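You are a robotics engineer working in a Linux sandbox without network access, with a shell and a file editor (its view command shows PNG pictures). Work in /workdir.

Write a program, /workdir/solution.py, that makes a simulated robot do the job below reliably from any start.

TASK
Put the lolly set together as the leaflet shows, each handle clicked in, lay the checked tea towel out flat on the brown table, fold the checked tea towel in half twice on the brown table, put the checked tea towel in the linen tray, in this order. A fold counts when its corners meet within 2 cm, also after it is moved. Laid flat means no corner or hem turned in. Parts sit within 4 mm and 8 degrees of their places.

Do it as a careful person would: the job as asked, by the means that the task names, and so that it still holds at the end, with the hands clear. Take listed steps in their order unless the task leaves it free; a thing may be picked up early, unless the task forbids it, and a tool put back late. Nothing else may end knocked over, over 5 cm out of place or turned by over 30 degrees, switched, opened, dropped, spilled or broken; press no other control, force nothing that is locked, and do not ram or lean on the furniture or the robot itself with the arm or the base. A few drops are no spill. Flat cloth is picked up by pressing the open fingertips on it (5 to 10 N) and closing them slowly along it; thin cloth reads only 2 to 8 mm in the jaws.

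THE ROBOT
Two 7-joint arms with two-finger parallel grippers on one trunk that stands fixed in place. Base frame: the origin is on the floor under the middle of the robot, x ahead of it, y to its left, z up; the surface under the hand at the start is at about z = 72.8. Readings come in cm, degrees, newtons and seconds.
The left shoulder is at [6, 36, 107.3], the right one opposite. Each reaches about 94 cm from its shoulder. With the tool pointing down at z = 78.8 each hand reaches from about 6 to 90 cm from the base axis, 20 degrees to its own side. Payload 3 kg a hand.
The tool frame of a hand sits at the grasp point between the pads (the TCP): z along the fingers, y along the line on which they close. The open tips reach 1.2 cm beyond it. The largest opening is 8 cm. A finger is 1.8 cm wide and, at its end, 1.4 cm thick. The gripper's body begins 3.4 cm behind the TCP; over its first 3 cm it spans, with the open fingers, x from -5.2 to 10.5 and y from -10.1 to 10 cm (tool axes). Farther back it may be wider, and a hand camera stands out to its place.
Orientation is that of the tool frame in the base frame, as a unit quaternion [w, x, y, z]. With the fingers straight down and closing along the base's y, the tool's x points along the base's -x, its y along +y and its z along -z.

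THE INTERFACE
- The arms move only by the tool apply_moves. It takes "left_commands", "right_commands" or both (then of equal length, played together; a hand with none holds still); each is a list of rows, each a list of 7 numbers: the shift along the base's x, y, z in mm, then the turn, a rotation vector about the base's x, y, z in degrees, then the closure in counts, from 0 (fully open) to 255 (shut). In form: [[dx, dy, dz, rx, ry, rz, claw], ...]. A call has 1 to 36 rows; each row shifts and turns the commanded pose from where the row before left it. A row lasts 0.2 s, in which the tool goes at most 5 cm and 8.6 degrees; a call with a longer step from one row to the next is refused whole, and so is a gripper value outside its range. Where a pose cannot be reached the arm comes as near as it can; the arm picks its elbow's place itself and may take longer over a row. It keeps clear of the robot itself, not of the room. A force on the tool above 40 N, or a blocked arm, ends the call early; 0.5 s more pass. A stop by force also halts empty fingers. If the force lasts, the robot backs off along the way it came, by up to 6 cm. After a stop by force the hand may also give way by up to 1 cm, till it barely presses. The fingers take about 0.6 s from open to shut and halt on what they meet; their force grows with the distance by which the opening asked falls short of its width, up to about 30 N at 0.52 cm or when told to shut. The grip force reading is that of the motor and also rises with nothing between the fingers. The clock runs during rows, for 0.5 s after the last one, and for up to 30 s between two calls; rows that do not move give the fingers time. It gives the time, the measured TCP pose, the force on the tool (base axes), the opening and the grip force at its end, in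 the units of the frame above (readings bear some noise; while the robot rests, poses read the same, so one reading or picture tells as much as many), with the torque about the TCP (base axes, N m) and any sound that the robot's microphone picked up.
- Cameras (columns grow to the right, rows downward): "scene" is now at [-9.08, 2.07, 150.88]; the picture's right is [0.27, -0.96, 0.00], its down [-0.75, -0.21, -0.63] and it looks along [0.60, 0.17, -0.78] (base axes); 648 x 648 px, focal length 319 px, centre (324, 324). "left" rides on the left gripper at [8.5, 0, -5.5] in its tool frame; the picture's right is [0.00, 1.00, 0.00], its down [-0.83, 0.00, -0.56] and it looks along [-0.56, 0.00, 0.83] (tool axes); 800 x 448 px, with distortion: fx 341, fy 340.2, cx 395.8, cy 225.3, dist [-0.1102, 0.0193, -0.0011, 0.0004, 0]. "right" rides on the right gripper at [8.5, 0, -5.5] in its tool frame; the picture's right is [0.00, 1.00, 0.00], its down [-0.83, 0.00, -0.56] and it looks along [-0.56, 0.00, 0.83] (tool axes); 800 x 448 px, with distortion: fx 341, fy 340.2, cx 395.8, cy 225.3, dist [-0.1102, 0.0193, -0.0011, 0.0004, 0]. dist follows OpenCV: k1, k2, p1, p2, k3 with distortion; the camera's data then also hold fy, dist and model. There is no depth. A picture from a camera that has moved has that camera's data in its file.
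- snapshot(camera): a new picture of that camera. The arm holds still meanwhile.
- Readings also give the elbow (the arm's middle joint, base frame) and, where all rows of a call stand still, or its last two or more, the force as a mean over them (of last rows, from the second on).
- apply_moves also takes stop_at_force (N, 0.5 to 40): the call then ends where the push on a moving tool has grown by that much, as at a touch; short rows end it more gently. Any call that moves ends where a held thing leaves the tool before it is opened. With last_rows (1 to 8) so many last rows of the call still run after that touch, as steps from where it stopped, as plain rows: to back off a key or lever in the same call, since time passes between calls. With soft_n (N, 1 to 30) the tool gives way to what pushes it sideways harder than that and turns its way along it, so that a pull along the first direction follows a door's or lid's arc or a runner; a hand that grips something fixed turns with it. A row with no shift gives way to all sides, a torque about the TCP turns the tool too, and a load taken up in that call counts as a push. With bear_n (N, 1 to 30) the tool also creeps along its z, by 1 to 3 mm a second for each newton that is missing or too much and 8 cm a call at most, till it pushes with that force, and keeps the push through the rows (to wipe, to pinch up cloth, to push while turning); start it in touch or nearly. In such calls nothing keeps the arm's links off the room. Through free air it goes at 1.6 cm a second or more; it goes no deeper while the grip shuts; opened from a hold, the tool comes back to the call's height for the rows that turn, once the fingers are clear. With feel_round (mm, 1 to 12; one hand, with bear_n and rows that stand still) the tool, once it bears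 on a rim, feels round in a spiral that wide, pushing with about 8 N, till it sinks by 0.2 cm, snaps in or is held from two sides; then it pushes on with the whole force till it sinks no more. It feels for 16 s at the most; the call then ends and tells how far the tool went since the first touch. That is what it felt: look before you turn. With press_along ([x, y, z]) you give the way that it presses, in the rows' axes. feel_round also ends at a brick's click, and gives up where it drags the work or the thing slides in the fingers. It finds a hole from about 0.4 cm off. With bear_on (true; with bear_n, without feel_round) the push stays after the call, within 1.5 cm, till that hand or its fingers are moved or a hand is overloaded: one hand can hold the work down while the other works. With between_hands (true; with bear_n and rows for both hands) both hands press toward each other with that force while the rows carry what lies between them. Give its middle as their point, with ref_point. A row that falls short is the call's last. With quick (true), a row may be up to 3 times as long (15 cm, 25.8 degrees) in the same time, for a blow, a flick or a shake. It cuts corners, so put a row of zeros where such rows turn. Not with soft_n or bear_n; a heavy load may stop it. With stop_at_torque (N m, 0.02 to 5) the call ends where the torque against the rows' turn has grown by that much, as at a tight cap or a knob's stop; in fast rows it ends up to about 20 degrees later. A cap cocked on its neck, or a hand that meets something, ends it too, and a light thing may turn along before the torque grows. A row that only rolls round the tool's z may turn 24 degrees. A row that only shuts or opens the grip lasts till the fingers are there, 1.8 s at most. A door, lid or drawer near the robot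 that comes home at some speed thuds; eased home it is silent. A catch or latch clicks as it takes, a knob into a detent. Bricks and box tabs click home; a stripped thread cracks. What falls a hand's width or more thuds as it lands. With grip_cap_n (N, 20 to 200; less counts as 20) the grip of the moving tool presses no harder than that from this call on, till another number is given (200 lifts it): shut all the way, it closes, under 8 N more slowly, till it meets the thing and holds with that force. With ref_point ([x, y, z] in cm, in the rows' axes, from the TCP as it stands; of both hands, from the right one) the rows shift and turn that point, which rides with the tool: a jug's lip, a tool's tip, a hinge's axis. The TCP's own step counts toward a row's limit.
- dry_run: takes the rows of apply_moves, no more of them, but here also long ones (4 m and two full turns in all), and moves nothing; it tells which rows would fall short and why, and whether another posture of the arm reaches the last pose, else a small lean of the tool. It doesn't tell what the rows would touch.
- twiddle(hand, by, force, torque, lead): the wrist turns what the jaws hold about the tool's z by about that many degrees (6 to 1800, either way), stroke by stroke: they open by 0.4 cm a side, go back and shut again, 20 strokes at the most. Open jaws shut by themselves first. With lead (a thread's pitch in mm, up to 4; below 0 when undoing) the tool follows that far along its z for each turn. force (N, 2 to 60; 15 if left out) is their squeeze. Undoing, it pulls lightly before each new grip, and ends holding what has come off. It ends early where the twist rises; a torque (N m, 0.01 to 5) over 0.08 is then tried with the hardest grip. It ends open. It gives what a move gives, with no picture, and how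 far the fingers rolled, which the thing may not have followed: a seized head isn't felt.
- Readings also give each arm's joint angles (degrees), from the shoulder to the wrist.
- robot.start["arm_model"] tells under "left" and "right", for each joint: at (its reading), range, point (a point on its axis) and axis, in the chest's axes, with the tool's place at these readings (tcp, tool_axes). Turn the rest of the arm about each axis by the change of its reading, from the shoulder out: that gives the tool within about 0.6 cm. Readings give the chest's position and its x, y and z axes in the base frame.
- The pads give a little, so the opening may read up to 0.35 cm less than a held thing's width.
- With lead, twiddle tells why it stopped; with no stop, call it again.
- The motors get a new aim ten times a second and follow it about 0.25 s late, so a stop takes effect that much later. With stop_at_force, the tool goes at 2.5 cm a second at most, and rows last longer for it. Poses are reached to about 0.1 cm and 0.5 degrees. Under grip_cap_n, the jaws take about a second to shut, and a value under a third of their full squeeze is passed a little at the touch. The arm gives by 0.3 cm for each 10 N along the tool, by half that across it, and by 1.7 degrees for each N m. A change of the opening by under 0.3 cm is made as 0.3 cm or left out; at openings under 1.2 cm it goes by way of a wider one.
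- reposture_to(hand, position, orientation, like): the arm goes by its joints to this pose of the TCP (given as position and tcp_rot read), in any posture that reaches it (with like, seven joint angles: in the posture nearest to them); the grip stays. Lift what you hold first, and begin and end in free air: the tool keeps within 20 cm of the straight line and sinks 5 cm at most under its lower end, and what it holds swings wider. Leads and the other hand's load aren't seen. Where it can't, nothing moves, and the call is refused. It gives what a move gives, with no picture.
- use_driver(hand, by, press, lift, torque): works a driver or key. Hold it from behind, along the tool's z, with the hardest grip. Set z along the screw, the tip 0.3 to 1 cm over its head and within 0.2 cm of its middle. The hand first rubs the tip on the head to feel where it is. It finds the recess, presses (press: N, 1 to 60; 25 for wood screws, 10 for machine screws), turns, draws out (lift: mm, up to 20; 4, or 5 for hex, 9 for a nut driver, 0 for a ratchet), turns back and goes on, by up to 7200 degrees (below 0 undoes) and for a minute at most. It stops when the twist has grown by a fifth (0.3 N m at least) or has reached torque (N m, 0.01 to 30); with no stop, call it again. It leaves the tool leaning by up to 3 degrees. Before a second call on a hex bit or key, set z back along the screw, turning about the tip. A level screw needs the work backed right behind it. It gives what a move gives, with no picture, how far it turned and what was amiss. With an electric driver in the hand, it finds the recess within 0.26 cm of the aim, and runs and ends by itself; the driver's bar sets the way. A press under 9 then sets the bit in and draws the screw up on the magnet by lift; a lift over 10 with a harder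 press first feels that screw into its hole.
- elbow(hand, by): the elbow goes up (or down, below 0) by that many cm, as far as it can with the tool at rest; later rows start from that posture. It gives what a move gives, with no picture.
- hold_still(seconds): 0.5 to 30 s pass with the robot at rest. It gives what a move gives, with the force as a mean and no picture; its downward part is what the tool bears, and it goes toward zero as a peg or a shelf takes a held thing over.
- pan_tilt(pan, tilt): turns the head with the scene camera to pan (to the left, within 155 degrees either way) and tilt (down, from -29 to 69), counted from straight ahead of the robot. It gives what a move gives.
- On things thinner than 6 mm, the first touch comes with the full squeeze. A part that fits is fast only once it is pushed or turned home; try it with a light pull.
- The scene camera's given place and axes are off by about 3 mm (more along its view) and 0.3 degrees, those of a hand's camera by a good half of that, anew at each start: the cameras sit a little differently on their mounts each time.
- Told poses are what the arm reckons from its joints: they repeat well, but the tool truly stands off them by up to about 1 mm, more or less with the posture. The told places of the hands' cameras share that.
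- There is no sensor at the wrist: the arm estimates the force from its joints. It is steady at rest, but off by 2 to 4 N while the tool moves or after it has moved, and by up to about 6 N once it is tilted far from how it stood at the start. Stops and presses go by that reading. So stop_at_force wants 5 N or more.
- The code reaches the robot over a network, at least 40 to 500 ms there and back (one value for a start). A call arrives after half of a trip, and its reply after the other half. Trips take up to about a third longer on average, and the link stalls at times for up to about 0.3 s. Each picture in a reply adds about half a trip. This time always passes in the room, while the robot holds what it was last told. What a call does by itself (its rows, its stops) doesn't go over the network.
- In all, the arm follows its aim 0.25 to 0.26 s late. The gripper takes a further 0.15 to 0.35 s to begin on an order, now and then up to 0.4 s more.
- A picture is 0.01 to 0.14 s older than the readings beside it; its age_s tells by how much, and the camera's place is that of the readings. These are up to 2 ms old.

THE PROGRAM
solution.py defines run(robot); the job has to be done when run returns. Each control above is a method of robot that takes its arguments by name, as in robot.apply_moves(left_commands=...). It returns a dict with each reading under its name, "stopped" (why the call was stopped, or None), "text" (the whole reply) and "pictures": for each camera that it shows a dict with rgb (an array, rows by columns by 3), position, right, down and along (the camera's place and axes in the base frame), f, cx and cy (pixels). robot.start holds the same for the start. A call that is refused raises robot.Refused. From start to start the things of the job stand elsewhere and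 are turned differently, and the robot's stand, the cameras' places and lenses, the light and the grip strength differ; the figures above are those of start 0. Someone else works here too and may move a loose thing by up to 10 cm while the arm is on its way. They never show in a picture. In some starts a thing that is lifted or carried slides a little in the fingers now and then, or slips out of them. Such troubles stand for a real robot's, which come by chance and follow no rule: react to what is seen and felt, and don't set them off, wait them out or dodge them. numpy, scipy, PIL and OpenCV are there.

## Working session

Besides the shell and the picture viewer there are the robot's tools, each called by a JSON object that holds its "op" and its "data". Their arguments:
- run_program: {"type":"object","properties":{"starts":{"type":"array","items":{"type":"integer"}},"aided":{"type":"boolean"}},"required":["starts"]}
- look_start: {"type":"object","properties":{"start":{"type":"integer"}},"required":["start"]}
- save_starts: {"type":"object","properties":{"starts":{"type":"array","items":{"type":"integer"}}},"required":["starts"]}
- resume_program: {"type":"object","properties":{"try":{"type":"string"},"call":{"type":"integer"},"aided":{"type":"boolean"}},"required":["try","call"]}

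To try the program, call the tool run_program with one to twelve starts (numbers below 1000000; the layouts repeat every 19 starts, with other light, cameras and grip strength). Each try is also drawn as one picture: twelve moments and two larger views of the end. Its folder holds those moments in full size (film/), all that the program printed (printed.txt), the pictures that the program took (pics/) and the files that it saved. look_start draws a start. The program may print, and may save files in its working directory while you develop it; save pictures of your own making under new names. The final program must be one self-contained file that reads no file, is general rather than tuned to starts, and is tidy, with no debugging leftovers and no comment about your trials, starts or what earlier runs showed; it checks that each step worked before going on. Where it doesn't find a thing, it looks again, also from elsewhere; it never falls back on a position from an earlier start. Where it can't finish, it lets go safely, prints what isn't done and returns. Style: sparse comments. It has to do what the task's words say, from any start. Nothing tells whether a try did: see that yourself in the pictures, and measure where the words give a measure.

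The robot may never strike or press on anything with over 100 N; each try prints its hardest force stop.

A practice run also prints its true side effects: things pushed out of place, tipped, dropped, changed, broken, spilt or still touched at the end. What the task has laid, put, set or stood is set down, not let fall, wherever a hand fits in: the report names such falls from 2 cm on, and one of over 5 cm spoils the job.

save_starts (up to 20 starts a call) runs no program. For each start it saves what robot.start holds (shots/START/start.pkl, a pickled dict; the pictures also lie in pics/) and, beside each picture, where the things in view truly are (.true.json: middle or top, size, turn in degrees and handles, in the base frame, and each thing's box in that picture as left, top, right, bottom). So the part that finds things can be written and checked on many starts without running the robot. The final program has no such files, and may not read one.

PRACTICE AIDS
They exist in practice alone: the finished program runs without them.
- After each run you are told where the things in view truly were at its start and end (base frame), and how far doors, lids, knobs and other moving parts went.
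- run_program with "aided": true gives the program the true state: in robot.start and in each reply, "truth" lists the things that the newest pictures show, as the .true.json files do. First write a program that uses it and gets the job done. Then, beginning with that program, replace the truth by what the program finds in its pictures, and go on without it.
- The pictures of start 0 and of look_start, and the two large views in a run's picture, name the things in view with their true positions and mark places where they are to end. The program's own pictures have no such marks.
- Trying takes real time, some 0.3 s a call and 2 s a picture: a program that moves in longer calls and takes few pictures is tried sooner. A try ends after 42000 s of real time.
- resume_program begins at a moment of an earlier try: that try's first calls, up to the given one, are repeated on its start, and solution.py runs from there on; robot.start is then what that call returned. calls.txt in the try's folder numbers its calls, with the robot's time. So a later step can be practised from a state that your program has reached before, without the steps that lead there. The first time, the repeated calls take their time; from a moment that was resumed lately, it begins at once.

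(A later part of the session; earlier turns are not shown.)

```bash
cd /workdir && cat src/32_towel.py
```

```text
# ---------------------------------------------------------------- handling the towel

class Stance:
    """How a hand stands on the towel to pinch up a ridge."""

    def __init__(self, cost, tool, joints, turn):
        self.cost, self.tool, self.joints, self.turn = cost, tool, joints, turn


def heeled(tool, way):
    """The tool tipped by a degree, so that its rear finger stands lower."""
    return frame(tool[:3, 3], Rotation.from_rotvec(np.cross(way, Z), degrees=True).as_matrix() @ tool[:3, :3])


class Towel:
    """Moves of the hands on the towel, about a clear site on the table.

    A grip is a spot, the way that the pinched ridge runs from it and the opening of the jaws.
    """

    ROLL_ROOM = 80

    def __init__(self, room):
        self.room, self.rig, self.held = room, room.rig, room.pinched
        self.site = room.towel_site()
        self.edge = -(inverse(room.table.pose) @ self.site)[0, 3]
        self.centre = float(np.clip(-self.site[1, 3], -8, 8))

    def near(self):
        """How far ahead the near hem is to lie, so that the hands still get at the far one."""
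        nears = np.linspace(self.edge - 0.7, max(self.edge + 3, -2 - SHORT / 2), 5)
        return min(nears, key=lambda near: self.pinch_plan(self.hem_grips(apply(self.site, CORNERS + (near + SHORT / 2 + 1.5) * X)))[0] - near / 4)

    @property
    def apart(self):
        return norm(self.tips("left") - self.tips("right"))

    @property
    def pull(self):
        return (self.rig.force("right") - self.rig.force("left")) @ self.way(0, 1) / 2

    def at(self, ahead, left, height=0.0):
        return apply(self.site, [ahead, left, height])

    def way(self, ahead, left, up=0.0):
        return self.site[:3, :3] @ unit([ahead, left, up])

    def tips(self, hand):
        return backed(self.rig.pose(hand), -TIP)[:3, 3]

    def overview(self):
        self.room.park()
        for turn in (0, 25, -25):
            self.rig.turn_head(bearing(self.at(9, 0)) + turn, 50)
            picture = self.rig.look("scene")
            self.room.heap = find_heap(picture, self.room.table)
            with contextlib.suppress(Failure):
                return Outline(self.room, picture)
        raise Failure("the towel is not on the table")

    def close_view(self, hand, target, inward, distance, height=0.2):
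        stances = self.stances(hand, target + 2 * inward, inward, 6.0)
        yaw = bearing(inward) + (stances[0].turn if stances else 0)
        pictures = self.room.look_at(hand, target + 0.2 * distance * heading(yaw), distance, [yaw], lean=-18)
        if not pictures:
            raise Failure(f"the {hand} camera cannot be brought over the towel")
        return Outline(self.room, pictures[0], height)

    def stances(self, hand, spot, ridge, width, *motions):
        room, arm, options = self.room, self.rig.arms[hand], list(itertools.product((0, 180), (0, 12, -12, 24, -24, 35, -35)))
        tools = [backed(down(spot, bearing(ridge) + turn, lean), TIP) for turn, lean in options]
        tools = [shifted(tool, (room.z - fingers(tool, width)[0].lowest) * Z) for tool in tools]
        joints, slack = arm.solve(tools)
        for motion in (*motions, *(frame(6 * Z) @ motion for motion in (np.eye(4), *motions[-1:]))):
            slack = np.minimum(slack, arm.solve(motion @ tools, joints)[1])
        points, found = room.obstacles(), []
        for (turn, lean), tool, q, spare in zip(options, tools, joints, slack):
            if spare > 4:
                parts = [part for motion in (np.eye(4), *motions) for part in hand_parts(motion @ tool, width)]
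                free = min(clearance(parts, points), room.arm_room(hand, q, points), parts[-1].lowest - room.z - 1)
                cost = abs(lean) / 40 + turn / 900 + max(20 - spare, 0) / 20 + max(self.ROLL_ROOM - arm.roll_room(q), 0) / 50
                found.append(Stance(cost + tightness(free, 1.0), tool, q, turn))
        return sorted((s for s in found if s.cost < np.inf), key=lambda s: s.cost)

    def together(self, choices):
        """The cost of the stances, one for each hand, that go together best, and those stances."""
        best = np.inf, None
        for stances in itertools.product(*choices.values()):
            cost, plan = sum(s.cost for s in stances), dict(zip(choices, stances))
            if cost < best[0]:
                cost += tightness(self.room.room_between({h: plan[h].joints if h in plan else self.rig.joints(h) for h in HANDS}), 4.0)
                best = min(best, (cost, plan), key=lambda b: b[0])
        return best

    def pinch_plan(self, grips):
        return self.together({hand: self.stances(hand, *grip) for hand, grip in grips.items()})

    def touch(self, plan, widths):
        room, rig = self.room, self.rig
        if not plan:
            raise Failure("the hands cannot get at the towel")
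        rig.asked.update(zip(plan, widths))
        room.travel({h: shifted(s.tool, 5 * Z) for h, s in plan.items()}, {h: s.joints for h, s in plan.items()})
        rig.move_both({h: shifted(s.tool, 1.3 * Z) for h, s in plan.items()}, speed=0.5, settle=0, stop_at_force=7)
        for hand, stance in plan.items():
            rig.probe(hand, shifted(stance.tool, -0.6 * Z), 0.16, 6)

    def pinch(self, grips, across=np.zeros(3)):
        """Pinches up ridges. Given the way across from the left hand, only the outer fingers move, and the cloth between them rests."""
        rig, (_, plan) = self.rig, self.pinch_plan(grips)
        for hand, stance in (plan or {}).items():
            stance.tool = heeled(stance.tool, SIDE[hand] * across)
        self.touch(plan, [grip[2] for grip in grips.values()])
        touched = np.array([rig.place(h)[2] - s.tool[2, 3] for h, s in plan.items()])  #D
        self.work_on_cloth(plan, 0.0, across)
        rig.move_both({hand: shifted(rig.pose(hand), 0.8 * Z) for hand in plan})
        log("pinch", *plan, "w", np.array([g[2] for g in grips.values()]), "touch", touched, "lean", [(round(angle_between(s.tool[:3, 2], -Z)), s.turn) for s in plan.values()], [rig.opening(h) for h in plan])  #D
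        self.held.update({hand: stance.turn for hand, stance in plan.items()})
        self.check_holds()

    def pinch_sides(self, grips, across=np.zeros(3)):
        """Pinches the flat towel with both hands; if either gets no thin ridge, it is smoothed out again."""
        try:
            self.pinch(grips, across)
        except Failure:
            if max(self.tips(hand)[2] for hand in HANDS) > self.room.z + 2:
                raise
        if len(self.held) == 2 and max(map(self.rig.opening, HANDS)) < 0.9:
            return True
        log("MISSED")  #D
        self.held.clear()
        self.rig.move_both({hand: shifted(self.rig.pose(hand), -0.7 * Z) for hand in HANDS}, speed=0.3)
        self.work_on_cloth(HANDS, RIDGE + 1, across)
        self.lift_off()
        return False

    def work_on_cloth(self, hands, width, across):
        """Brings the jaws slowly to an opening while they bear on the cloth; the arms go a row behind them."""
        rig, rows = self.rig, {hand: [] for hand in hands}
        count = int(2 * max(abs(rig.asked[hand] - width) for hand in hands)) + 2
        for hand in hands:
            widths = np.pad(np.linspace(rig.asked[hand], width, count), (4, 2), "edge")
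            for step, rig.asked[hand] in zip(np.diff(widths), widths[2:]):
                rows[hand].append(rig.row(hand, -step / 2 * SIDE[hand] * across))
        if rig.send(rows, bear_n=6, press_along=[0, 0, -1]):
            log("   SPIKE", rig.state["stopped"][:80])  #D
            rig.grip(hands, width)

    def check_holds(self):
        lost = [hand for hand in self.held if self.rig.opening(hand) < 0.06]
        for hand in lost:
            del self.held[hand]
        if lost:
            self.rig.grip(lost, 3.0)
            raise Failure(f"the towel is not in the {lost[0]} hand")

    def holds(self, hand, point, ridge, last):
        """Stances that bring the fingertips to a point, those first in which the tool leans and turns least."""
        room, arm = self.room, self.rig.arms[hand]
        wished = down(point, bearing(ridge), 90 - angle_between(ridge, Z)) @ frame(R=rot(Z, last.turn))
        hinge = np.cross(point - arm.shoulder, Z)
        turns = np.array(list(itertools.product((0, 12, 25, 40, 55, 70, -15, -30, -45), (0, 25, -25, 55, -55, 95, -95, 140, -140))))
        tools = [backed(frame(point, rot(hinge, tilt) @ rot(Z, spin) @ wished[:3, :3]), TIP) for tilt, spin in turns]
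        tools = [shifted(t, max(0.0, point[2] - min(f.lowest for f in fingers(t, 1.0))) * Z) for t in tools]
        joints, slack = arm.solve(tools, last.joints)
        if (slack > 3).mean() < 0.2:
            joints, slack = arm.solve(tools)
        costs = np.abs(turns) @ [1, 1.2] + 2 * np.maximum(16 - slack, 0) + np.maximum(np.abs(joints - last.joints).max(1) - 110, 0)
        points = room.obstacles()
        for k in np.argsort(costs):
            parts = hand_parts(tools[k], 1.0)
            if slack[k] > 3 and min(clearance(parts, points), room.arm_room(hand, joints[k], points), parts[-1].lowest - room.z) > 0.3:
                yield Stance(costs[k] / 40, tools[k], joints[k], last.turn)

    def track(self, ways, plan):
        """Costs and stances along ways, whose stops are points for the fingertips with the way that the pinched ridge is to run."""
        for stops in zip(*ways.values()):
            cost, plan = self.together({h: itertools.islice(self.holds(h, *stop, plan[h]), 9) for h, stop in zip(ways, stops)})
            if plan is None:
                raise Failure("the arms cannot take the towel where it should go")
            yield cost, plan

    def carry(self, ways, speed=3.0, smooth=6, **options):
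        """Takes the towel along; if an arm falls short, it changes its posture and goes on."""
        rig = self.rig
        for within in (0.5, 1.0, 2.0):
            track = list(self.track(ways, {h: Stance(0, rig.pose(h), rig.joints(h), self.held[h]) for h in ways}))
            goals = {hand: [plan[hand].tool for _, plan in track] for hand in ways}
            stopped = rig.move_both(goals, speed=speed, smooth=smooth, **options)
            self.check_holds()
            if stopped and options or all(rig.is_at(hand, poses[-1], within) for hand, poses in goals.items()):
                return
            self.room.check(stopped, {})
            reached = np.argmin(sum(norm([point for point, _ in way] - self.tips(hand)) for hand, way in ways.items()))
            log("  SHORT", reached, len(track), *(np.round(gap(rig.pose(h), g[-1]), 1) for h, g in goals.items()), *(rig.joints(h).round() for h in ways), extra(rig)[-130:])  #D
            ways = {hand: way[reached:] for hand, way in ways.items()}
            rig.unwind(ways)
        raise Failure("the arms fall short with the towel")

    def release(self, hands, width=6.0):
        hands = list(hands)
        self.rig.grip(hands, width, wait=3)
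        for hand in hands:
            self.held.pop(hand, None)
        self.room.go({hand: shifted(backed(self.rig.pose(hand), 2), 4 * Z) for hand in hands}, speed=1.5)

    def lift_off(self):
        self.rig.move_both({hand: shifted(self.rig.pose(hand), 5 * Z) for hand in HANDS}, speed=1.5)

    def put_down(self):
        """Lowers onto the table whatever the hands still hold of the towel."""
        for ahead in (4, 0, 8):
            with contextlib.suppress(Failure):
                self.check_holds()
                if self.held:
                    lefts = {h: -8 + 9 * SIDE[h] * (len(self.held) - 1) for h in self.held}
                    self.room.park(set(HANDS) - set(self.held))
                    self.carry({h: [(self.at(ahead, left, height), self.way(0, -SIDE[h]))
                                    for height in (max(self.tips(h)[2] - self.room.z, 38), 4)] for h, left in lefts.items()}, speed=2.0)
                break
        self.release(self.held) if self.held else None

    def hem_grips(self, corners, insets=(0, 0)):
        """Grips beside the corners of the far hem."""
        axes = midway(*corners[:2])[:3, :3]
        return {h: (end - axes @ [NIP, SIDE[h] * (RIDGE / 2 + 1.35 + inset), 0], -axes[:, 0], RIDGE)
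                for h, end, inset in zip(HANDS, corners, insets)}

    def tauten(self, most):
        """Draws the held hem straight without stretching it; returns half the distance that the hands are to keep."""
        pulls = [self.pull]  #D
        for goal in np.arange(most, self.apart + 0.3, -1.2)[::-1]:
            self.rig.move_both({h: shifted(self.rig.pose(h), (goal - self.apart) / 2 * self.way(0, SIDE[h])) for h in HANDS}, settle=2)
            pulls.append(self.pull)  #D
            if self.pull > 4.5:
                break
        log("   taut", self.apart, np.round(pulls, 1))  #D
        return self.apart / 2 - max(self.pull - 1.5, 0) / 8

    def middle_grips(self, corners, width, depth):
        """Both ways to give the hands the middles of two opposite sides."""
        ends = (corners[::2] + corners[1::2]) / 2
        line = unit(ends[1] - ends[0])
        grips = [(ends[0] + depth * line, line, width), (ends[1] - depth * line, -line, width)]
        return [dict(zip(HANDS, order)) for order in (grips, grips[::-1])]

    def close_ups(self, corners, height=0.2):
        """Looks closely at the corners, two with each hand; returns for each its outline and where its hems meet."""
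        self.room.park()
        grips = min(self.middle_grips(corners, 6.0, 0.0), key=lambda g: self.pinch_plan(g)[0])
        found, outlines, inwards = corners.copy(), [None] * 4, inwards_of(corners)
        for hand, (middle, line, _) in grips.items():
            self.room.park([OTHER[hand]])
            outline = self.close_view(hand, middle, line, 0.55 * norm(corners[0] - corners[1]), height)
            for k in np.argsort(norm(corners - middle))[:2]:
                outlines[k] = outline
                with contextlib.suppress(Failure):
                    found[k] = outline.square(outline.corner_like(corners[k], inwards[k], 6.0).tip, inwards[k])
        true(self, f"measured {' '.join('%.1f,%.1f' % tuple(p[:2]) for p in apply(inverse(self.site), found))} sides {sides_of(found)} lacks {np.array([-o.reach(*c) for o, *c in zip(outlines, found, inwards)])} |")  #D
        return outlines, found


class Spreading(Towel):
    """Lets gravity find the corners, then lays the towel down by one long edge."""

    def spread(self):
        """Returns the corners of the towel once it lies flat."""
        self.unfold(self.overview())
        self.lay_out()
        return Flattening(self.room).flatten()

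    def take_corner(self, hand, tip, inward, within):
        for depth in (1.6, 2.0, 2.6):
            outline = self.close_view(hand, tip, inward, 18 + within)
            corner = outline.corner_like(tip, inward, within)
            true(self, f"corner {hand} {apply(inverse(self.site), corner.tip)[:2]} {bearing(corner.inward):.0f} angle {corner.angle:.0f} off {norm(corner.tip - tip):.1f} |", None)  #D
            spot, width = outline.span(corner, depth)
            others = set(self.held)
            try:
                return self.pinch({hand: (spot, corner.inward, min(width + 1.2, OPEN))})
            except Failure:
                if set(self.held) != others:
                    raise
                tip, inward = corner.tip, corner.inward
                self.room.go({hand: self.room.raised(self.rig.pose(hand), 7)})
        raise Failure(f"the {hand} hand gets no hold of the towel")

    def unfold(self, outline):
        hand = self.take_any(outline)
        for turn in range(9):
            at_corner = turn > 0 or self.rig.opening(hand) < 0.28
            length = self.take_lowest(hand)
            hand = OTHER[hand]
            if at_corner and length > 45 and self.stretch() > DIAGONAL - 7:
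                hand, corner = self.show_flaps()
                self.release([hand])
                return self.take_corner(hand, corner.tip, corner.inward, 7.0)
        raise Failure("the towel does not come open")

    def take_any(self, outline):
        """An open towel is taken crosswise at a near corner, so that it comes down again with its far hem in front."""
        plans = [(self.pinch_plan({hand: (c.tip + 2 * c.inward, c.inward, OPEN)})[0] + abs(c.angle - 80) / 60
                  - 3 * (outline.area > 0.7 * LONG * SHORT and c.inward @ self.way(1, SIDE[hand]) > 0.7), hand, c)
                 for c in outline.corners(150) for hand in HANDS]
        for _, hand, corner in sorted((plan for plan in plans if plan[0] < np.inf), key=lambda plan: plan[0])[:3]:
            with contextlib.suppress(Failure):
                self.room.park([OTHER[hand]])
                self.take_corner(hand, corner.tip, corner.inward, 7.0)
                return hand
        self.room.park()
        grips = min(({hand: (outline.points.mean(0), heading(turn), RIDGE)} for hand in HANDS for turn in (0, 60, 120)),
                    key=lambda g: self.pinch_plan(g)[0])
        self.pinch(grips)
        return next(iter(grips))

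    def take_lowest(self, hand):
        """Hangs the towel from one hand, trails its lowest corner on the table and takes that with the other.

        Returns how long the towel hung down.
        """
        other, side = OTHER[hand], SIDE[hand]
        inward = self.way(0, -side)
        if other in self.held:
            self.carry({h: [(self.at(0, self.centre + 14 * SIDE[h], 20 if h == hand else 10), self.way(0, -SIDE[h]))] for h in HANDS})
            self.release([other])
        self.room.park([other])
        feet = [self.at(0, self.centre + side * left) for left in range(-14, 12, 2)]
        foot = next((f for f in feet if self.rig.arms[hand].span(f) < 80), feet[-1])
        self.carry({hand: [(at_height(self.rig.place(hand), self.room.z + 36), inward), (foot + (DIAGONAL + 3) * Z, inward)]})
        length = self.hanging_length(hand)
        true(self, f"hang {length:.1f} |", None)  #D
        self.carry({hand: [(foot - way * inward + max(length + height, 14) * Z, inward)
                           for way, height in ((0, 1), (28, -13), (42, -24))]}, speed=2.2)
        self.rig.unwind([hand])
        rim = Outline(self.room, self.rig.look("scene")).points
        self.take_corner(other, rim[np.argmax(rim @ inward)], -inward, 8.0)
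        return length

    def hanging_length(self, hand):
        picture, top, drops = self.rig.look("scene"), self.tips(hand), np.arange(0, DIAGONAL - 3, 0.5)
        pixels = picture.project(top - drops[:, None, None] * Z + np.arange(-12, 12.1, 0.5)[:, None] * unit(np.cross(top - picture.eye, Z)))
        stripes = picture.inside(pixels, 2) & (sample(colour_map(picture, "check"), pixels) > 0.5)
        towel = stripes & largest(morph(stripes, cv2.MORPH_DILATE, 5), stripes + 0.001)
        return drops[towel.any(1)].max(initial=SHORT / 2) + 2

    def diagonal(self, *stops):
        return {h: [(self.at(ahead, self.centre / 2 + SIDE[h] * half, height), self.way(0, -SIDE[h])) for ahead, half, height in stops]
                for h in HANDS}

    def stretch(self):
        """Pulls the towel taut between the hands; returns their distance."""
        half = min(self.apart / 2, 21)
        self.carry(self.diagonal((0, half - 2, 28), (13, half, 37)))
        for _ in range(3):
            self.carry(self.diagonal((13, DIAGONAL / 2 - 2.5, 35)), stop_at_force=9)
            if not self.rig.state["stopped"] or self.pull > 2.5:
                break
        log("stretch", 2 * half, self.apart, self.pull, bool(self.rig.state["stopped"]))  #D
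        return self.apart

    def show_flaps(self):
        """Draws the free corners of the diagonally held towel over the table's rim; returns the hand next to the upper one, and that corner."""
        self.carry(self.diagonal((self.edge - 6, 27.5, 35)), speed=2.0)
        self.rig.rest(1.5)
        self.carry(self.diagonal((self.edge - 6, 27.5, 20)), speed=2.0, smooth=2)
        self.carry(self.diagonal((self.edge + 25, 27, 13), (self.edge + 31, 25.5, 7)), speed=2.0, smooth=3)
        outline = Outline(self.room, self.rig.look("scene"))
        upper = self.upper_flap(outline)
        for hand in (upper, OTHER[upper]):
            with contextlib.suppress(Failure):
                return hand, outline.corner_like(self.at(self.edge + 5, self.centre / 2 + 12 * SIDE[hand]), self.way(1, 0), 14.0)
        raise Failure("the towel shows no free corner")

    def upper_flap(self, outline):
        """Tells the upper flap by the slant of the stripes beyond the notch between the two free corners."""
        lanes = np.array([[self.at(self.edge + ahead, self.centre / 2 + left) for ahead in range(1, 25)] for left in range(-18, 19)])
        starts = np.cumprod(~outline.covers(lanes[:, :-1]), axis=1).sum(1)
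        k = np.argmax(starts - np.maximum(np.minimum.accumulate(starts), np.minimum.accumulate(starts[::-1])[::-1])
                      - np.abs(np.arange(-18, 19)) / 8)
        notch = lanes[k, starts[k]]
        slant = wrap(outline.weave(notch + 7 * self.way(1, 0), 7) - bearing(self.way(1, 0)), 90)
        true(self, f"flaps {slant:.0f} |", None)  #D
        return "right" if slant < 0 else "left"

    def long_edge(self, half, *stops):
        return {h: [(self.at(ahead, SIDE[h] * half, height), self.way(1, -SIDE[h])) for ahead, height in stops] for h in HANDS}

    def lay_out(self):
        """Hangs the towel from its long edge and draws it onto the site from behind, at first so flatly that its hem trails."""
        self.carry(self.long_edge(19.7, (-3, 25), (4, SHORT + 3)))
        half = self.tauten(LONG - 2.4)
        self.carry(self.long_edge(half, (20, SHORT + 2), (22, SHORT)), smooth=3)
        self.rig.rest(1.5)
        true(self, "EDGE")  #D
        self.carry(self.long_edge(half - 0.1, (18, SHORT - 2.2), (-6, SHORT - 8), (self.near + 2, 17), (self.near, 0.6)), speed=3.5, smooth=2)
        self.release(HANDS)
```

```bash
cd /workdir && cat src/33_flat.py src/34_fold.py src/36_stow.py src/90_run.py src/95_dev.py
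```

```text
class Flattening(Towel):
    """Draws the towel over the table's rim, which opens what is tucked under its near side."""

    ROLL_ROOM = 20

    def flatten(self):
        corners, _, _ = self.inspect()
        for _ in range(2):
            self.iron(corners)
            corners, sharp, straight = self.inspect()
            if sharp.all() and straight.all():
                return corners
            if not (sharp[:2].all() and straight[0] and straight[1::2].any()):
                break
        raise Failure("the towel does not come to lie flat")

    def inspect(self):
        """The corners, the far ones first; which of them lie open, and which sides have their full length and no dent."""
        outline = self.overview()
        pose, length, width = outline.sheet()
        inwards, share = inwards_of(apply(pose, CORNERS)), outline.area / (LONG * SHORT)
        ends = outline.points[np.argmin(outline.points @ inwards.T, axis=0)]
        corners = np.array([outline.square(*corner) for corner in zip(ends, inwards)])
        true(self, f"SHEET {share:.2f} {length:.1f} {width:.1f} sides {sides_of(corners)} at {apply(inverse(self.site), pose[:3, 3])[:2]} {gap(pose, self.site)[1]:.0f} |", None)  #D
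        if share < 0.55 or gap(pose, self.site)[1] > 30:
            raise Failure("the towel has not opened out")
        hems = np.linspace(ends, np.roll(ends, -1, 0), 20)[2:-2]
        dents, nearest = cKDTree(outline.points).query(hems)
        dents = np.max(dents * (~outline.covers(hems) & outline.sure[nearest]), axis=0)
        outlines, corners = self.close_ups(corners)
        sharp = [o.bluntness(*corner) < 0.85 and o.reach(*corner) > -1.15 for o, *corner in zip(outlines, corners, inwards)]
        log("FLAWS", *("%.1f" % max(o.bluntness(*c), -o.reach(*c) - 0.3) for o, *c in zip(outlines, corners, inwards)), "/", *("%.1f" % s for s in np.maximum(np.abs(sides_of(corners) - [LONG, SHORT] * 2), dents - 0.7)))  #D
        return corners, np.array(sharp), (np.abs(sides_of(corners) - [LONG, SHORT] * 2) < 1.15) & (dents < 1.85)

    def hem(self, half, *stops, left=0.0):
        return {h: [(self.at(ahead, left + SIDE[h] * half, height), self.way(-1, 0)) for ahead, height in stops] for h in HANDS}

    def landing(self, half):
        """How far ahead and to the left the held hem is best set down, and the stances there."""
        options = []
        for shift, left in itertools.product((0, -1.5, 1.5), (0, 1.5, 3)):
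            end = self.near + SHORT - NIP + shift
            choices = {h: self.stances(h, self.at(end, left + SIDE[h] * half), self.way(-1, 0), 0.0, frame(3.5 * self.way(0, SIDE[h])))
                       for h in HANDS}
            cost, plan = self.together({h: [s for s in choices[h] if s.turn == self.held[h]] for h in HANDS})
            options.append((cost + (abs(shift) + left) / 2, end, left, plan))
        return min(options, key=lambda option: option[0])[1:]

    def iron(self, corners):
        """Hangs the towel from two ridges in its far hem, draws it onto the site and spreads the ridges out again."""
        rig, across = self.rig, self.way(0, -1)
        insets = min(itertools.product((0, 1.9), (0, 1.9, 3.8)), key=lambda more: self.pinch_plan(self.hem_grips(corners, more))[0] + sum(more))
        grips = self.hem_grips(corners, insets)
        log("IRON", 1, insets)  #D
        if not self.pinch_sides(grips, unit(grips["right"][0] - grips["left"][0])):
            return
        self.carry(self.hem(self.apart / 2 - 0.2, (-2, 16), (self.edge + 6, 33), (self.edge - 3, 36)), speed=2.5, smooth=4, settle=5)
        half = self.tauten(LONG - 2 * RIDGE + 1.4 - sum(insets))
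        true(self, f"HUNG")  #D
        end, left, plan = self.landing(half)
        self.carry(self.hem(half, (self.edge - 3, 22), (self.edge + 14, 10), (end - 0.8, 5), left=left), speed=2.2, smooth=3)
        if not plan:
            log("NO TOUCHDOWN")  #D
            self.carry(self.hem(half - 1, (end - 0.8, 1), left=left), smooth=1)
            return self.release(HANDS)
        # Coming down inward makes the corners that dangle beside the hands lie outward.
        swoop = (0, 3.2 + max(insets) / 2), (1.8, 0.7), (0, 0.7)
        rig.move_both({h: [shifted(heeled(s.tool, SIDE[h] * across), inward * SIDE[h] * across + up * Z) for inward, up in swoop]
                       for h, s in plan.items()}, speed=0.8, turn=5.0)
        for hand in HANDS:
            rig.probe(hand, shifted(rig.pose(hand), -1.5 * Z), 0.16, 6)
        true(self, f"DOWN {np.array([rig.place(h)[2] - s.tool[2, 3] for h, s in plan.items()])} {[round(angle_between(s.tool[:3, 2], -Z)) for s in plan.values()]}")  #D
        self.held.clear()
        self.work_on_cloth(HANDS, RIDGE + 1, across)
        self.lift_off()


class Folding(Towel):
    """Folds by lifting the towel at both ends of its middle line and laying it down to one side."""

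    ROLL_ROOM = 20

    def crease(self, place, half, *stops):
        """Ways for hands that hold a crease along the y of a place."""
        return {h: [(apply(place, [ahead, SIDE[h] * half, height]), -SIDE[h] * place[:3, 1]) for ahead, height in stops] for h in HANDS}

    def awkward(self, place, half, *aheads):
        """A rough cost of holding a crease ahead of a place: arms stretched, cramped or passing over the other hand."""
        tips, lacks = {h: apply(place, [(ahead, SIDE[h] * half, 0) for ahead in aheads]) for h in HANDS}, []
        for hand, arm in self.rig.arms.items():
            out, across = (tips[hand] - arm.shoulder) * [1, 1, 0], tips[OTHER[hand]] - tips[hand]
            aside = -SIDE[hand] * np.cross(unit(out), across)[:, 2]
            lacks += [(norm(out) - 76) / 8, (38 - norm(out)) / 10, ((out * across).sum(1) < 0) * (19 - aside) / 5]
        return (np.maximum(lacks, 0) ** 2).sum(0).max()

    def strain(self, ways, plan):
        """How awkward it is for the arms to follow their ways from given stances."""
        try:
            return np.mean([cost for cost, _ in self.track(ways, plan)])
        except Failure:
            return np.inf

    def stroke_off(self, way, stroke, width):
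        """Opens the jaws on the move, so that the rear fingers lay the pinched ridges flat."""
        rows = {hand: [] for hand in HANDS}
        for share, hand in itertools.product((0.25, 0.5, 0.75, 1, 1, 1), HANDS):
            self.rig.asked[hand] = share * width
            rows[hand].append(self.rig.row(hand, stroke / 12 * way))
        self.rig.send(rows)
        left, right = map(self.tips, HANDS)
        with contextlib.suppress(Failure):
            self.carry(self.crease(midway(left, right), norm(left - right) / 2, (stroke / 2, 1)), speed=1.0, smooth=1, settle=0)
        self.held.clear()
        self.rig.move_both({hand: shifted(backed(self.rig.pose(hand), 3), 3 * Z) for hand in HANDS}, speed=1.0)

    def half_places(self):
        """Places for the first crease, best first: the towel has to slide from there to the rim."""
        room, options = self.room, []
        things, lane = cKDTree(room.obstacles()[:, :2]), LANE.skin[LANE.skin[:, 2] < 0.1]
        for ahead, left, turn in itertools.product((3, 7), range(-4, 36, 2), range(-90, 91, 15)):
            place = room.rim @ frame(left * Y, rot(Z, turn)) @ frame(-HALF.mean(0))
            place = shifted(place, (ahead - room.rim_distance(apply(place, HALF)).min()) * room.rim[:3, 0])
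            side = self.near_end(apply(place, HALF))[0]
            free = [things.query(apply(blend(side, room.rim, share), lane)[:, :2])[0].min() for share in (0, 0.25, 0.5, 0.75)]
            cost = self.awkward(place, 16.5, -24, 0) + self.awkward(side, 10.5, 4) + norm(np.divide(gap(side, room.rim), (60, 60))) ** 2
            options.append((cost + tightness(free[0] - 2, 5.0) + tightness(min(free) - 0.5, 2.0), place))
        return [option for option in sorted(options, key=lambda option: option[0])[:12] if option[0] < np.inf]

    def near_end(self, corners):
        """The end of the folded towel that faces the rim, and the hand on the side of its hems."""
        ends = (midway(*corners[[2, 1]]), "left"), (midway(*corners[[0, 3]]), "right")
        return min(ends, key=lambda end: gap(end[0], self.room.rim)[1])

    def lifting(self, start, top, half, height):
        shares = ((0, 0.25), (0.33, 0.65), (0.67, 0.9), (1, 1))
        return joined(*(self.crease(blend(start, top, across), half, (0, up * height)) for across, up in shares))

    def fold_once(self, corners):
        """Returns the corners of the folded towel, those of the crease first."""
        places, options = self.half_places(), []
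        for grips in self.middle_grips(corners, RIDGE, NIP):
            cost, plan = self.pinch_plan(grips)
            start, half = midway(grips["left"][0], grips["right"][0]), norm(grips["left"][0] - grips["right"][0]) / 2
            for rank, place in places if plan else ():
                lift = self.lifting(start, place @ frame(-(1.15 * HALF_DROP + 4) * X), half, HALF_DROP + 4)
                lay = self.crease(place, half, (-17, HALF_DROP / 2 + 3.3), (-3, 2.5), (0, 1))
                options.append((cost + rank + self.strain(joined(lift, lay, self.crease(place, half, (6.5, 2))), plan), grips, lift, lay, place))
        log("fold options", np.array([o[0] for o in options]), np.array([p[0] for p in places])[[0, -1]])  #D
        cost, *choice = min(options, key=lambda option: option[0], default=[np.inf])
        if cost == np.inf:
            raise Failure("the arms cannot fold the towel where it lies")
        grips, lift, lay, place = choice
        log("place", apply(inverse(self.site), place[:3, 3])[:2], round(bearing(place[:3, 0]) - bearing(self.site[:3, 0])))  #D
        if not self.pinch_sides(grips):
            raise Failure("the hands got no good hold of the towel's middle")
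        self.carry(lift, speed=2.0, smooth=3)
        self.rig.rest(2.0)
        errs(self, "up 1")  #D
        self.carry(lay, speed=2.0, smooth=3)
        self.stroke_off(place[:3, 0], 6.0, 6.0)
        return apply(place, HALF)

    def check_half(self, corners):
        """Where the corners do not meet, the folded towel is longer or wider than a half."""
        outlines, corners = self.close_ups(corners, 0.4)
        ways = unit(np.roll(corners, -1, 0) - corners)
        bounds = np.array([o.bound(corners[k], ways[k], -ways[k - 1]) for k, o in enumerate(outlines)])
        lacks = [-outlines[k].reach(bounds[k], unit(ways[k] - ways[k - 1])) for k in (2, 3)]
        excess = (sides_of(bounds) - [SHORT, LONG / 2] * 2)[1:]
        errs(self, f"FOLD1 {excess} {np.array(lacks)} |", None)  #D
        if (excess > [1.75, 1.35, 1.75]).any() or excess.min() < -1.5 or max(lacks) > 1.3:
            raise Failure("the first fold is askew")
        return corners


def midway(left, right):
    """The level frame in the middle between two points, with its y toward the first."""
    return frame((left + right) / 2, rot(Z, bearing(left - right) - 90))


def joined(*ways):
    return {hand: [stop for way in ways for stop in way[hand]] for hand in HANDS}


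# ---------------------------------------------------------------- the tray

def locate_tray(room):
    room.park()
    for turn in (0, -15, 15):
        room.rig.turn_head(turn + (40 if room.tray is None else bearing(room.tray.pose[:3, 3])), 50)
        tray = find_tray(room.rig.look("scene"), room.table, room.tray)
        if tray:
            room.tray = Thing(TRAY_WALLS, tray.pose)
            log("tray", tray.pose[:3, 3], bearing(tray.pose[:3, 0]), [(t.get("centre"), t.get("yaw")) for t in room.rig.robot.truth if "tray" in t["name"]])  #D
            return tray.pose
    raise Failure("the tray is not to be seen")


def slide_tray(room, goal):
    """Takes a wall of the tray with the left hand and slides the tray to the goal."""
    rig, arm = room.rig, room.rig.arms["left"]
    for _ in range(4):
        now = room.tray.pose
        goal = min((goal @ frame(R=rot(Z, half)) for half in (0, 180)), key=lambda p: gap(p, now)[1])
        if gap(now, goal)[0] < 1.5 and gap(now, goal)[1] < 5:
            return
        way, options = [blend(now, goal, share) for share in np.linspace(0, 1, 9)], []
        walls = (0, 15.2), (90, 11.2), (180, 15.2), (270, 11.2)
        for (turn, reach), along, flip, lean in itertools.product(walls, (0, 5, -5), (90, -90), (0, 15, -15)):
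            hold = down(rot(Z, turn) @ [reach, along, 3.2], turn + flip, lean)
            joints, slack = arm.solve([pose @ hold for pose in way])
            if slack.min() > 4 and np.abs(np.diff(joints, axis=0)).max() < 45:
                options.append((reach / 4 + abs(along) / 5 + abs(lean) / 15 + max(25 - slack.min(), 0) / 5, hold, joints[0]))
        if not options:
            raise Failure("the tray is out of reach")
        _, hold, joints = min(options, key=lambda option: option[0])
        rig.asked["left"] = 3.2
        room.travel({"left": shifted(now @ hold, 5 * Z)}, {"left": joints})
        if not rig.probe("left", now @ hold, 0.5, 8) and rig.grip("left", 0.0, wait=2, grip_cap_n=200) > 0.15:
            log("wall", hold[:3, 3], rig.opening("left"), rig.state["left_finger_force"])  #D
            rig.move("left", [pose @ hold for pose in way[1:]], speed=1.2, turn=3.5, smooth=3)
            log("slid", rig.force("left"), rig.opening("left"), rig.state["stopped"])  #D
            room.tray.pose = rig.pose("left") @ inverse(hold)
        rig.grip("left", 3.2, wait=2)
        room.go({"left": room.raised(rig.pose("left"), 8)}, speed=2.0)
        locate_tray(room)
    raise Failure("the tray does not go where it should")


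# ---------------------------------------------------------------- the job

def fold_and_stow(room):
    rim, folding = Rim(room), Folding(room)
    if room.rim is None:
        rim.feel()
    corners = folding.check_half(folding.fold_once(Spreading(room).spread()))
    rim.draw_out(rim.fold_again(*folding.near_end(corners)))
    locate_tray(room)
    berth = rim.berth()
    errs(rim, "FOLD2")  #D
    slide_tray(room, berth @ frame(R=rot(Z, 90)))
    rim.lay_in(berth)


def put_towel_away(room):
    home, stowed = locate_tray(room), False
    room.rig.grip(HANDS, 0.0, grip_cap_n=200)
    for _ in range(24):
        try:
            Towel(room).put_down()
            room.park()
            slide_tray(room, home)
            stowed and errs(Towel(room), "SUCCESS"); stowed &= not PAR["again"]  #D
            if stowed:
                return
            fold_and_stow(room)
            stowed = True
        except (Failure, room.rig.robot.Refused) as trouble:
            reason = trouble
            true(Towel(room), f"TROUBLE {trouble}")  #D
    raise Failure(reason)


def do_job(room):
    room.go({h: shifted(room.rig.pose(h), [-4, 0, 10]) for h in HANDS})
    room.park()
    room.calibrate_cameras()
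    room.find_furniture()
    Assembly(room).run()
    room.park()
    dump(room, f'room{CALLS[0]}.pkl'); log("ASSEMBLED")  #D
    put_towel_away(room)


def run(robot):
    robot = Spy(robot)  #D
    room = Room(Rig(robot))
    try:
        do_job(room)
    except (Failure, robot.Refused) as trouble:
        print(f"Not done: {'' if len(room.seated) == len(SEATS) else 'the lolly set and '}the towel, as {trouble}.")
        with contextlib.suppress(Failure):
            if room.carried:
                Assembly(room).recover()
            elif room.pinched:
                Towel(room).put_down()
    with contextlib.suppress(Failure):
        room.park()


_run = run  #D
def run(robot):  #D
    import traceback  #D
    try: _run(robot)  #D
    except Exception as e: log(traceback.format_exc()); print("EXC", repr(e)[:80])  #D
```

```bash
cd /workdir && cat src/35_rim.py; cat dev/build.sh dev/ed.py dev/par.sh
```

```text
class Rim(Towel):
    """Takes all layers of the folded towel by their faces where one side of it sticks out over the table's rim.

    A side is a frame in the middle of that side, with its x into the cloth. A stop tells how far ahead of a side
    and how high the near fingertips are, how far the tools lean and, optionally, how wide the jaws are.
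    """

    OVERHANG, SPAN, BITE = 2.5, 10.5, 3.6
    IN_TRAY = frame(-8.0 * X)
    hems = "left"
    TRAY_STOPS = (12, 22, 35), (14.5, 16.3, 35), (12, 12.3, 35), (5.5, 4.2, 22), (BITE, 1.9, 22)

    @property
    def rim(self):
        return self.room.rim

    def abreast(self, side, ahead, height, lean=0.0, width=0.0, span=SPAN):
        return {h: backed(side @ frame((ahead, SIDE[h] * span, height), rot(Y, -lean)) @ down(width / 2 * X, -90 * SIDE[h]), TIP)
                for h in HANDS}

    def follow(self, side, *stops, **options):
        tools = [self.abreast(side, *stop) for stop in stops]
        stopped = self.rig.move_both({h: [t[h] for t in tools] for h in HANDS}, **options)
        self.check_holds()
        self.room.check(stopped, {})
        self.room.go({hand: tool for hand, tool in tools[-1].items() if not self.rig.is_at(hand, tool)})

    def work_jaws(self, side, first, last, rows):
        """Goes evenly from one stop to the next, opening included; the jaws are told a row ahead, as they begin late."""
        stops = np.linspace(first, last, rows + 1)
        tools = [self.abreast(side, *stop) for stop in [*stops, last]]
        self.room.check(self.rig.play({h: [t[h] for t in tools] for h in HANDS}, [*stops[1:, 3], last[3], last[3]]), {})

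    def feel(self):
        room, rig, site = self.room, self.rig, self.room.rim_site()
        seen = max((site @ frame(left * Y) for left in range(-12, 7)), key=room.elbow_room)
        rig.asked.update(left=0.0, right=0.0)
        room.travel(self.abreast(seen, 0, 10))
        for hand in HANDS:
            for ahead in (-3.5, -6, -8.5):
                room.go({hand: self.abreast(seen, ahead, 2)[hand]}, speed=1.5)
                if not rig.probe(hand, self.abreast(seen, ahead, -1.2)[hand], 0.4, 7):
                    break
                room.go({hand: shifted(rig.pose(hand), 2 * Z)})
            if self.tips(hand)[2] > room.z - 0.6 or not rig.probe(hand, self.abreast(seen, 4, -1.2)[hand], 0.3, 6):
                raise Failure("the table's rim is not where it was seen")
        log("felt", *(apply(inverse(seen), self.tips(h))[0] + 1.42 for h in HANDS), site[:3, 3])  #D
        felt = midway(*(at_height(self.tips(h), room.z) for h in HANDS)) @ frame(1.42 * X)
        room.rim = felt @ frame((inverse(felt) @ site)[1, 3] * Y)
        room.table.pose = felt @ frame((0.7, (inverse(felt) @ room.table.pose)[1, 3], 0))
        self.follow(felt, (-2.2, -1), (-2.2, 2), (0, 10), speed=1.5)

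    def draw_out(self, side):
        """Slides the towel under the fingertips until that side of it overhangs."""
        rig, depth = self.rig, self.OVERHANG + 2.1
        rig.asked.update(left=0.0, right=0.0)
        self.room.travel(self.abreast(side, depth, 10))
        side = self.side_below(side)
        self.follow(side, (depth, 2), speed=0.8)
        for hand, tool in self.abreast(side, depth, -0.6).items():
            rig.probe(hand, tool, 0.16, 6)
        way = [blend(side, self.rim @ frame(-self.OVERHANG * X), share) @ inverse(side) for share in np.linspace(0, 1, 7)[1:]]
        stopped = rig.move_both({h: [motion @ rig.pose(h) for motion in way] for h in HANDS},
                                speed=0.8, turn=3.0, settle=2, bear_n=4, press_along=[0, 0, -1])
        self.room.check(stopped, {})
        self.follow(self.rim, (2.1, 6), speed=1.5)
        errs(self, "at rim", "left")  #D

    def clears_plate(self, *stop):
        bodies = [Thing(GRIPPER, tool) for tool in self.abreast(self.rim, *stop).values()]
        return Thing(PLATE, np.eye(4)).distance(skin_of(bodies)).min() > 0.45

    def scoop(self):
        """Slips the near fingers under the overhang from the sides, lifts it with the backs of their pads and shuts the jaws on it."""
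        room, rig = self.room, self.rig
        lean, dip = next((s for s in SCOOPS if self.clears_plate(-0.45, -s[1], s[0], OPEN, 15.5)), SCOOPS[-1])
        last = next((angle for angle in (lean, lean - 6) if self.clears_plate(-0.3, 0.4, angle)), 15)
        rig.asked.update(left=OPEN, right=OPEN)
        room.travel(self.abreast(self.rim, 12, 25, 10))
        # With the elbows kept high, leaning takes the wrists round their straight posture.
        for stop in ((10, 24, lean, OPEN), (7, 15, lean, OPEN), (4, 8, lean, OPEN), (-0.45, 3, lean, OPEN, 15.5)):
            rig.unwind()
            self.follow(self.rim, stop, speed=1.5, turn=4.0)
        log("  round", *(rig.joints(h)[[2, 4, 5]].round() for h in HANDS))  #D
        self.follow(self.rim, (-0.45, -dip, lean, OPEN, 15.5), speed=0.6, settle=2)
        self.follow(self.rim, (-0.45, -dip, lean, OPEN), speed=0.6, settle=2)
        errs(self, f"under {lean} {last}", "left"); rig.look("right")  #D
        self.follow(self.rim, (-0.3, 0.4, lean, OPEN), speed=0.3)
        self.held.update(left=0, right=0)
        self.work_jaws(self.rim, (-0.3, 0.4, lean, OPEN), (-0.3, 0.4, last, 0), 12)
        errs(self, "shut", "left"); rig.look("right")  #D
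        self.follow(self.rim, (5, 6, max(lean, 25)), (14, 21, max(lean, 25)), speed=1.5, smooth=3)

    def let_go(self, side, height, lean):
        """Lays the held side down and draws the near fingers out from under it."""
        self.follow(side, (self.BITE, height, lean), speed=0.8, smooth=2)
        errs(self, "down", "left")  #D
        self.held.clear()
        self.work_jaws(side, (self.BITE, height, lean, 0), (self.BITE - 0.5, height, lean, 4), 6)
        self.follow(side, (0, height, lean, 4), (-0.6, height + 2, lean, 4), (1, height + 10, 10, 4), speed=0.7)
        errs(self, "let go", None)  #D

    def check_packet(self, side, floor=0.0):
        """A layer that sticks out makes the folded towel longer or wider than a quarter."""
        hems = [apply(inverse(side), Outline(self.room, self.rig.look(hand), floor + 0.5).hems) for hand in HANDS]
        hems = [np.vstack([points[SIDE[hand] * points[:, 1] > 7], 5 * X]) for hand, points in zip(HANDS, hems)]
        lengths = np.array([np.ptp(points[:, 0]) for points in hems])
        width = hems[0][:, 1].max() - hems[1][:, 1].min()
        errs(self, f"PACKET {lengths} {width:.1f} |", None)  #D
        if lengths.max() > SHORT / 2 + 2 or lengths.min() < SHORT / 2 - 2.7 or abs(width - LONG / 2) > 2:
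            raise Failure("the second fold is askew")

    def side_below(self, guess):
        """The side whose corners the hands' cameras see under them, measured from the towel's own corners."""
        corners = {}
        for hand in HANDS:
            outline, ahead, across = Outline(self.room, self.rig.look(hand)), guess[:3, 0], -SIDE[hand] * guess[:3, 1]
            tip = outline.corner_like(guess[:3, 3] - LONG / 4 * across, unit(ahead + across), 5.0).tip
            corners[hand] = outline.bound(tip, ahead, across)
        errs(self, f"below {np.ravel(apply(inverse(self.site), [*corners.values()])[:, :2])} |", None)  #D
        if abs(norm(corners["left"] - corners["right"]) - LONG / 2) > 2.5:
            raise Failure("a side of the folded towel does not lie straight")
        return frame(corners[self.hems], midway(*corners.values())[:3, :3]) @ frame(-LONG / 4 * SIDE[self.hems] * Y)

    def fold_again(self, side, hems):
        """Hangs the towel from one end, draws its lower half onto the table and lays the upper half back over it."""
        self.hems = hems
        self.draw_out(side)
        self.scoop()
        self.follow(self.rim, (10, SHORT), (-4, SHORT), speed=2.0, turn=4.0, smooth=3)
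        self.rig.rest(2.0)
        self.follow(self.rim, (-4, SHORT - 7), speed=1.5, smooth=2)
        self.follow(self.rim, (27.5, 15.3, 20), speed=2.0, smooth=4)
        self.follow(self.rim, (20.5, 15, 25), (14.5, 10.5, 25), speed=1.4, smooth=4)
        side = self.side_below(self.rim @ frame(3.5 * X))
        self.follow(side, (6.8, 7.6, 25), (4.6, 4.5, 25), speed=0.8, smooth=2)
        side, slide = self.side_below(side), 0.0
        for _ in range(3):
            # The upper half may drag the lower one along.
            aim, before = side @ frame((0.4 * slide - 0.45) * X), side
            self.follow(aim, (self.BITE + 0.5, 3.0, 25), (self.BITE, 1.6, 25), speed=0.8, smooth=2)
            side = self.side_below(side)
            slide = (inverse(before) @ side)[0, 3]
            if (inverse(aim) @ side)[0, 3] > 0.05:
                break
        self.let_go(aim, 1.6, 25)
        self.check_packet(side)
        return side

    def berth(self):
        """The nearest place for the tray at which both hands reach into it; its x runs across the tray."""
        room, now, options = self.room, self.room.tray.pose, []
        things = room.obstacles(room.tray)
        taken = np.vstack([things[things[:, 2] < room.z + 1], apply(self.rim, PACKET.skin - self.OVERHANG * X)])
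        kept = np.vstack([taken, apply(self.rim, PACKET.skin * [0.6, 1.25, 1] - 3 * X)])
        for ahead, left, turn in itertools.product(range(12, 40, 2), range(-4, 44, 2), range(-30, 41, 10)):
            place = self.rim @ frame((ahead, left, 0), rot(Z, turn))
            pose = min((place @ frame(R=rot(Z, quarter)) for quarter in (90, -90)), key=lambda p: gap(p, now)[1])
            overhang = max(-room.rim_distance(apply(pose, TRAY.corners)).min(), 0)
            if overhang < 3 and clearance([Thing(TRAY, pose)], kept) > 2.5 \
                    and clearance([Thing(TRAY, blend(now, pose, share)) for share in (0.25, 0.5, 0.75)], taken) > 1.5:
                options.append(((sum(gap(pose, now)) + abs(turn)) / 100 + (overhang / 3) ** 2, place))
        tools = [[self.abreast(place @ self.IN_TRAY, *stop) for stop in self.TRAY_STOPS] for _, place in options]
        costs, joints = np.array([cost for cost, _ in options]), {}
        for hand, arm in self.rig.arms.items() if options else ():
            angles, slack = arm.solve([[stop[hand] for stop in stops] for stops in tools])
            joints[hand], slack = angles.reshape(len(tools), -1, 7), slack.reshape(len(tools), -1).min(1)
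            costs += np.where(slack < 4, np.inf, np.maximum(20 - slack, 0) / 15)
        for k in np.argsort(costs)[:np.isfinite(costs).sum()]:
            if all(clearance(hand_parts(stop["left"], 1.6) + hand_parts(stop["right"], 1.6), things) > 2
                   and room.room_between({h: joints[h][k, n] for h in HANDS}) > 2 for n, stop in enumerate(tools[k])):
                log("berth", costs[k], apply(inverse(self.rim), options[k][1][:3, 3])[:2], round(gap(options[k][1], self.rim)[1]))  #D
                return options[k][1]
        raise Failure("there is no place for the tray within both arms' reach")

    def lay_in(self, berth):
        tray = min((self.room.tray.pose @ frame(R=rot(Z, quarter)) for quarter in (90, -90)), key=lambda place: gap(place, berth)[1])
        side, (over, inside, *along, last) = tray @ self.IN_TRAY, self.TRAY_STOPS
        self.scoop()
        self.follow(blend(self.rim, side, 0.5), over, speed=2.0, turn=4.0, smooth=2)
        self.follow(side, over, speed=2.0, turn=4.0, smooth=3)
        self.rig.rest(2.0)
        self.follow(side, inside, speed=0.8, smooth=2, settle=4)
        errs(self, "inside", "left")  #D
        self.follow(side, *along, speed=1.5, smooth=3)
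        self.let_go(side, *last[1:])
        self.check_packet(side, TRAY_FLOOR)


SCOOPS = (40, 3.0), (35, 2.7), (30, 2.4), (26, 2.1), (22, 2.0)


#!/bin/bash
# usage: build.sh [extra dev files]
cd /workdir && cat src/*.py "$@" > solution.py && python3 -c "import ast;ast.parse(open('solution.py').read())" && cat src/*.py > dev/lib.py && wc -l solution.py
def sub(f,a,b,n=1):
    f='/workdir/src/'+f
    import glob; f=glob.glob(f+'*')[0]
    s=open(f).read(); assert s.count(a)>=1,(f,a); assert n!=1 or s.count(a)==1,('many',f,a)
    open(f,'w').write(s.replace(a,b))
def between(f,a,b,new):
    import glob; f=glob.glob('/workdir/src/'+f+'*')[0]
    s=open(f).read(); i=s.index(a); j=s.index(b,i+1) if b else len(s)
    open(f,'w').write(s[:i]+new+s[j:])
#!/bin/bash
export OMP_NUM_THREADS=1; cd /workdir/dev
timeout 550 python3 $1 0 1 2 3 4 5 6 7 8 9 > /tmp/o1 2>&1 &
timeout 550 python3 $1 10 11 12 13 14 15 16 17 18 > /tmp/o2 2>&1; wait; cat /tmp/o1 /tmp/o2 | cut -c1-260
```

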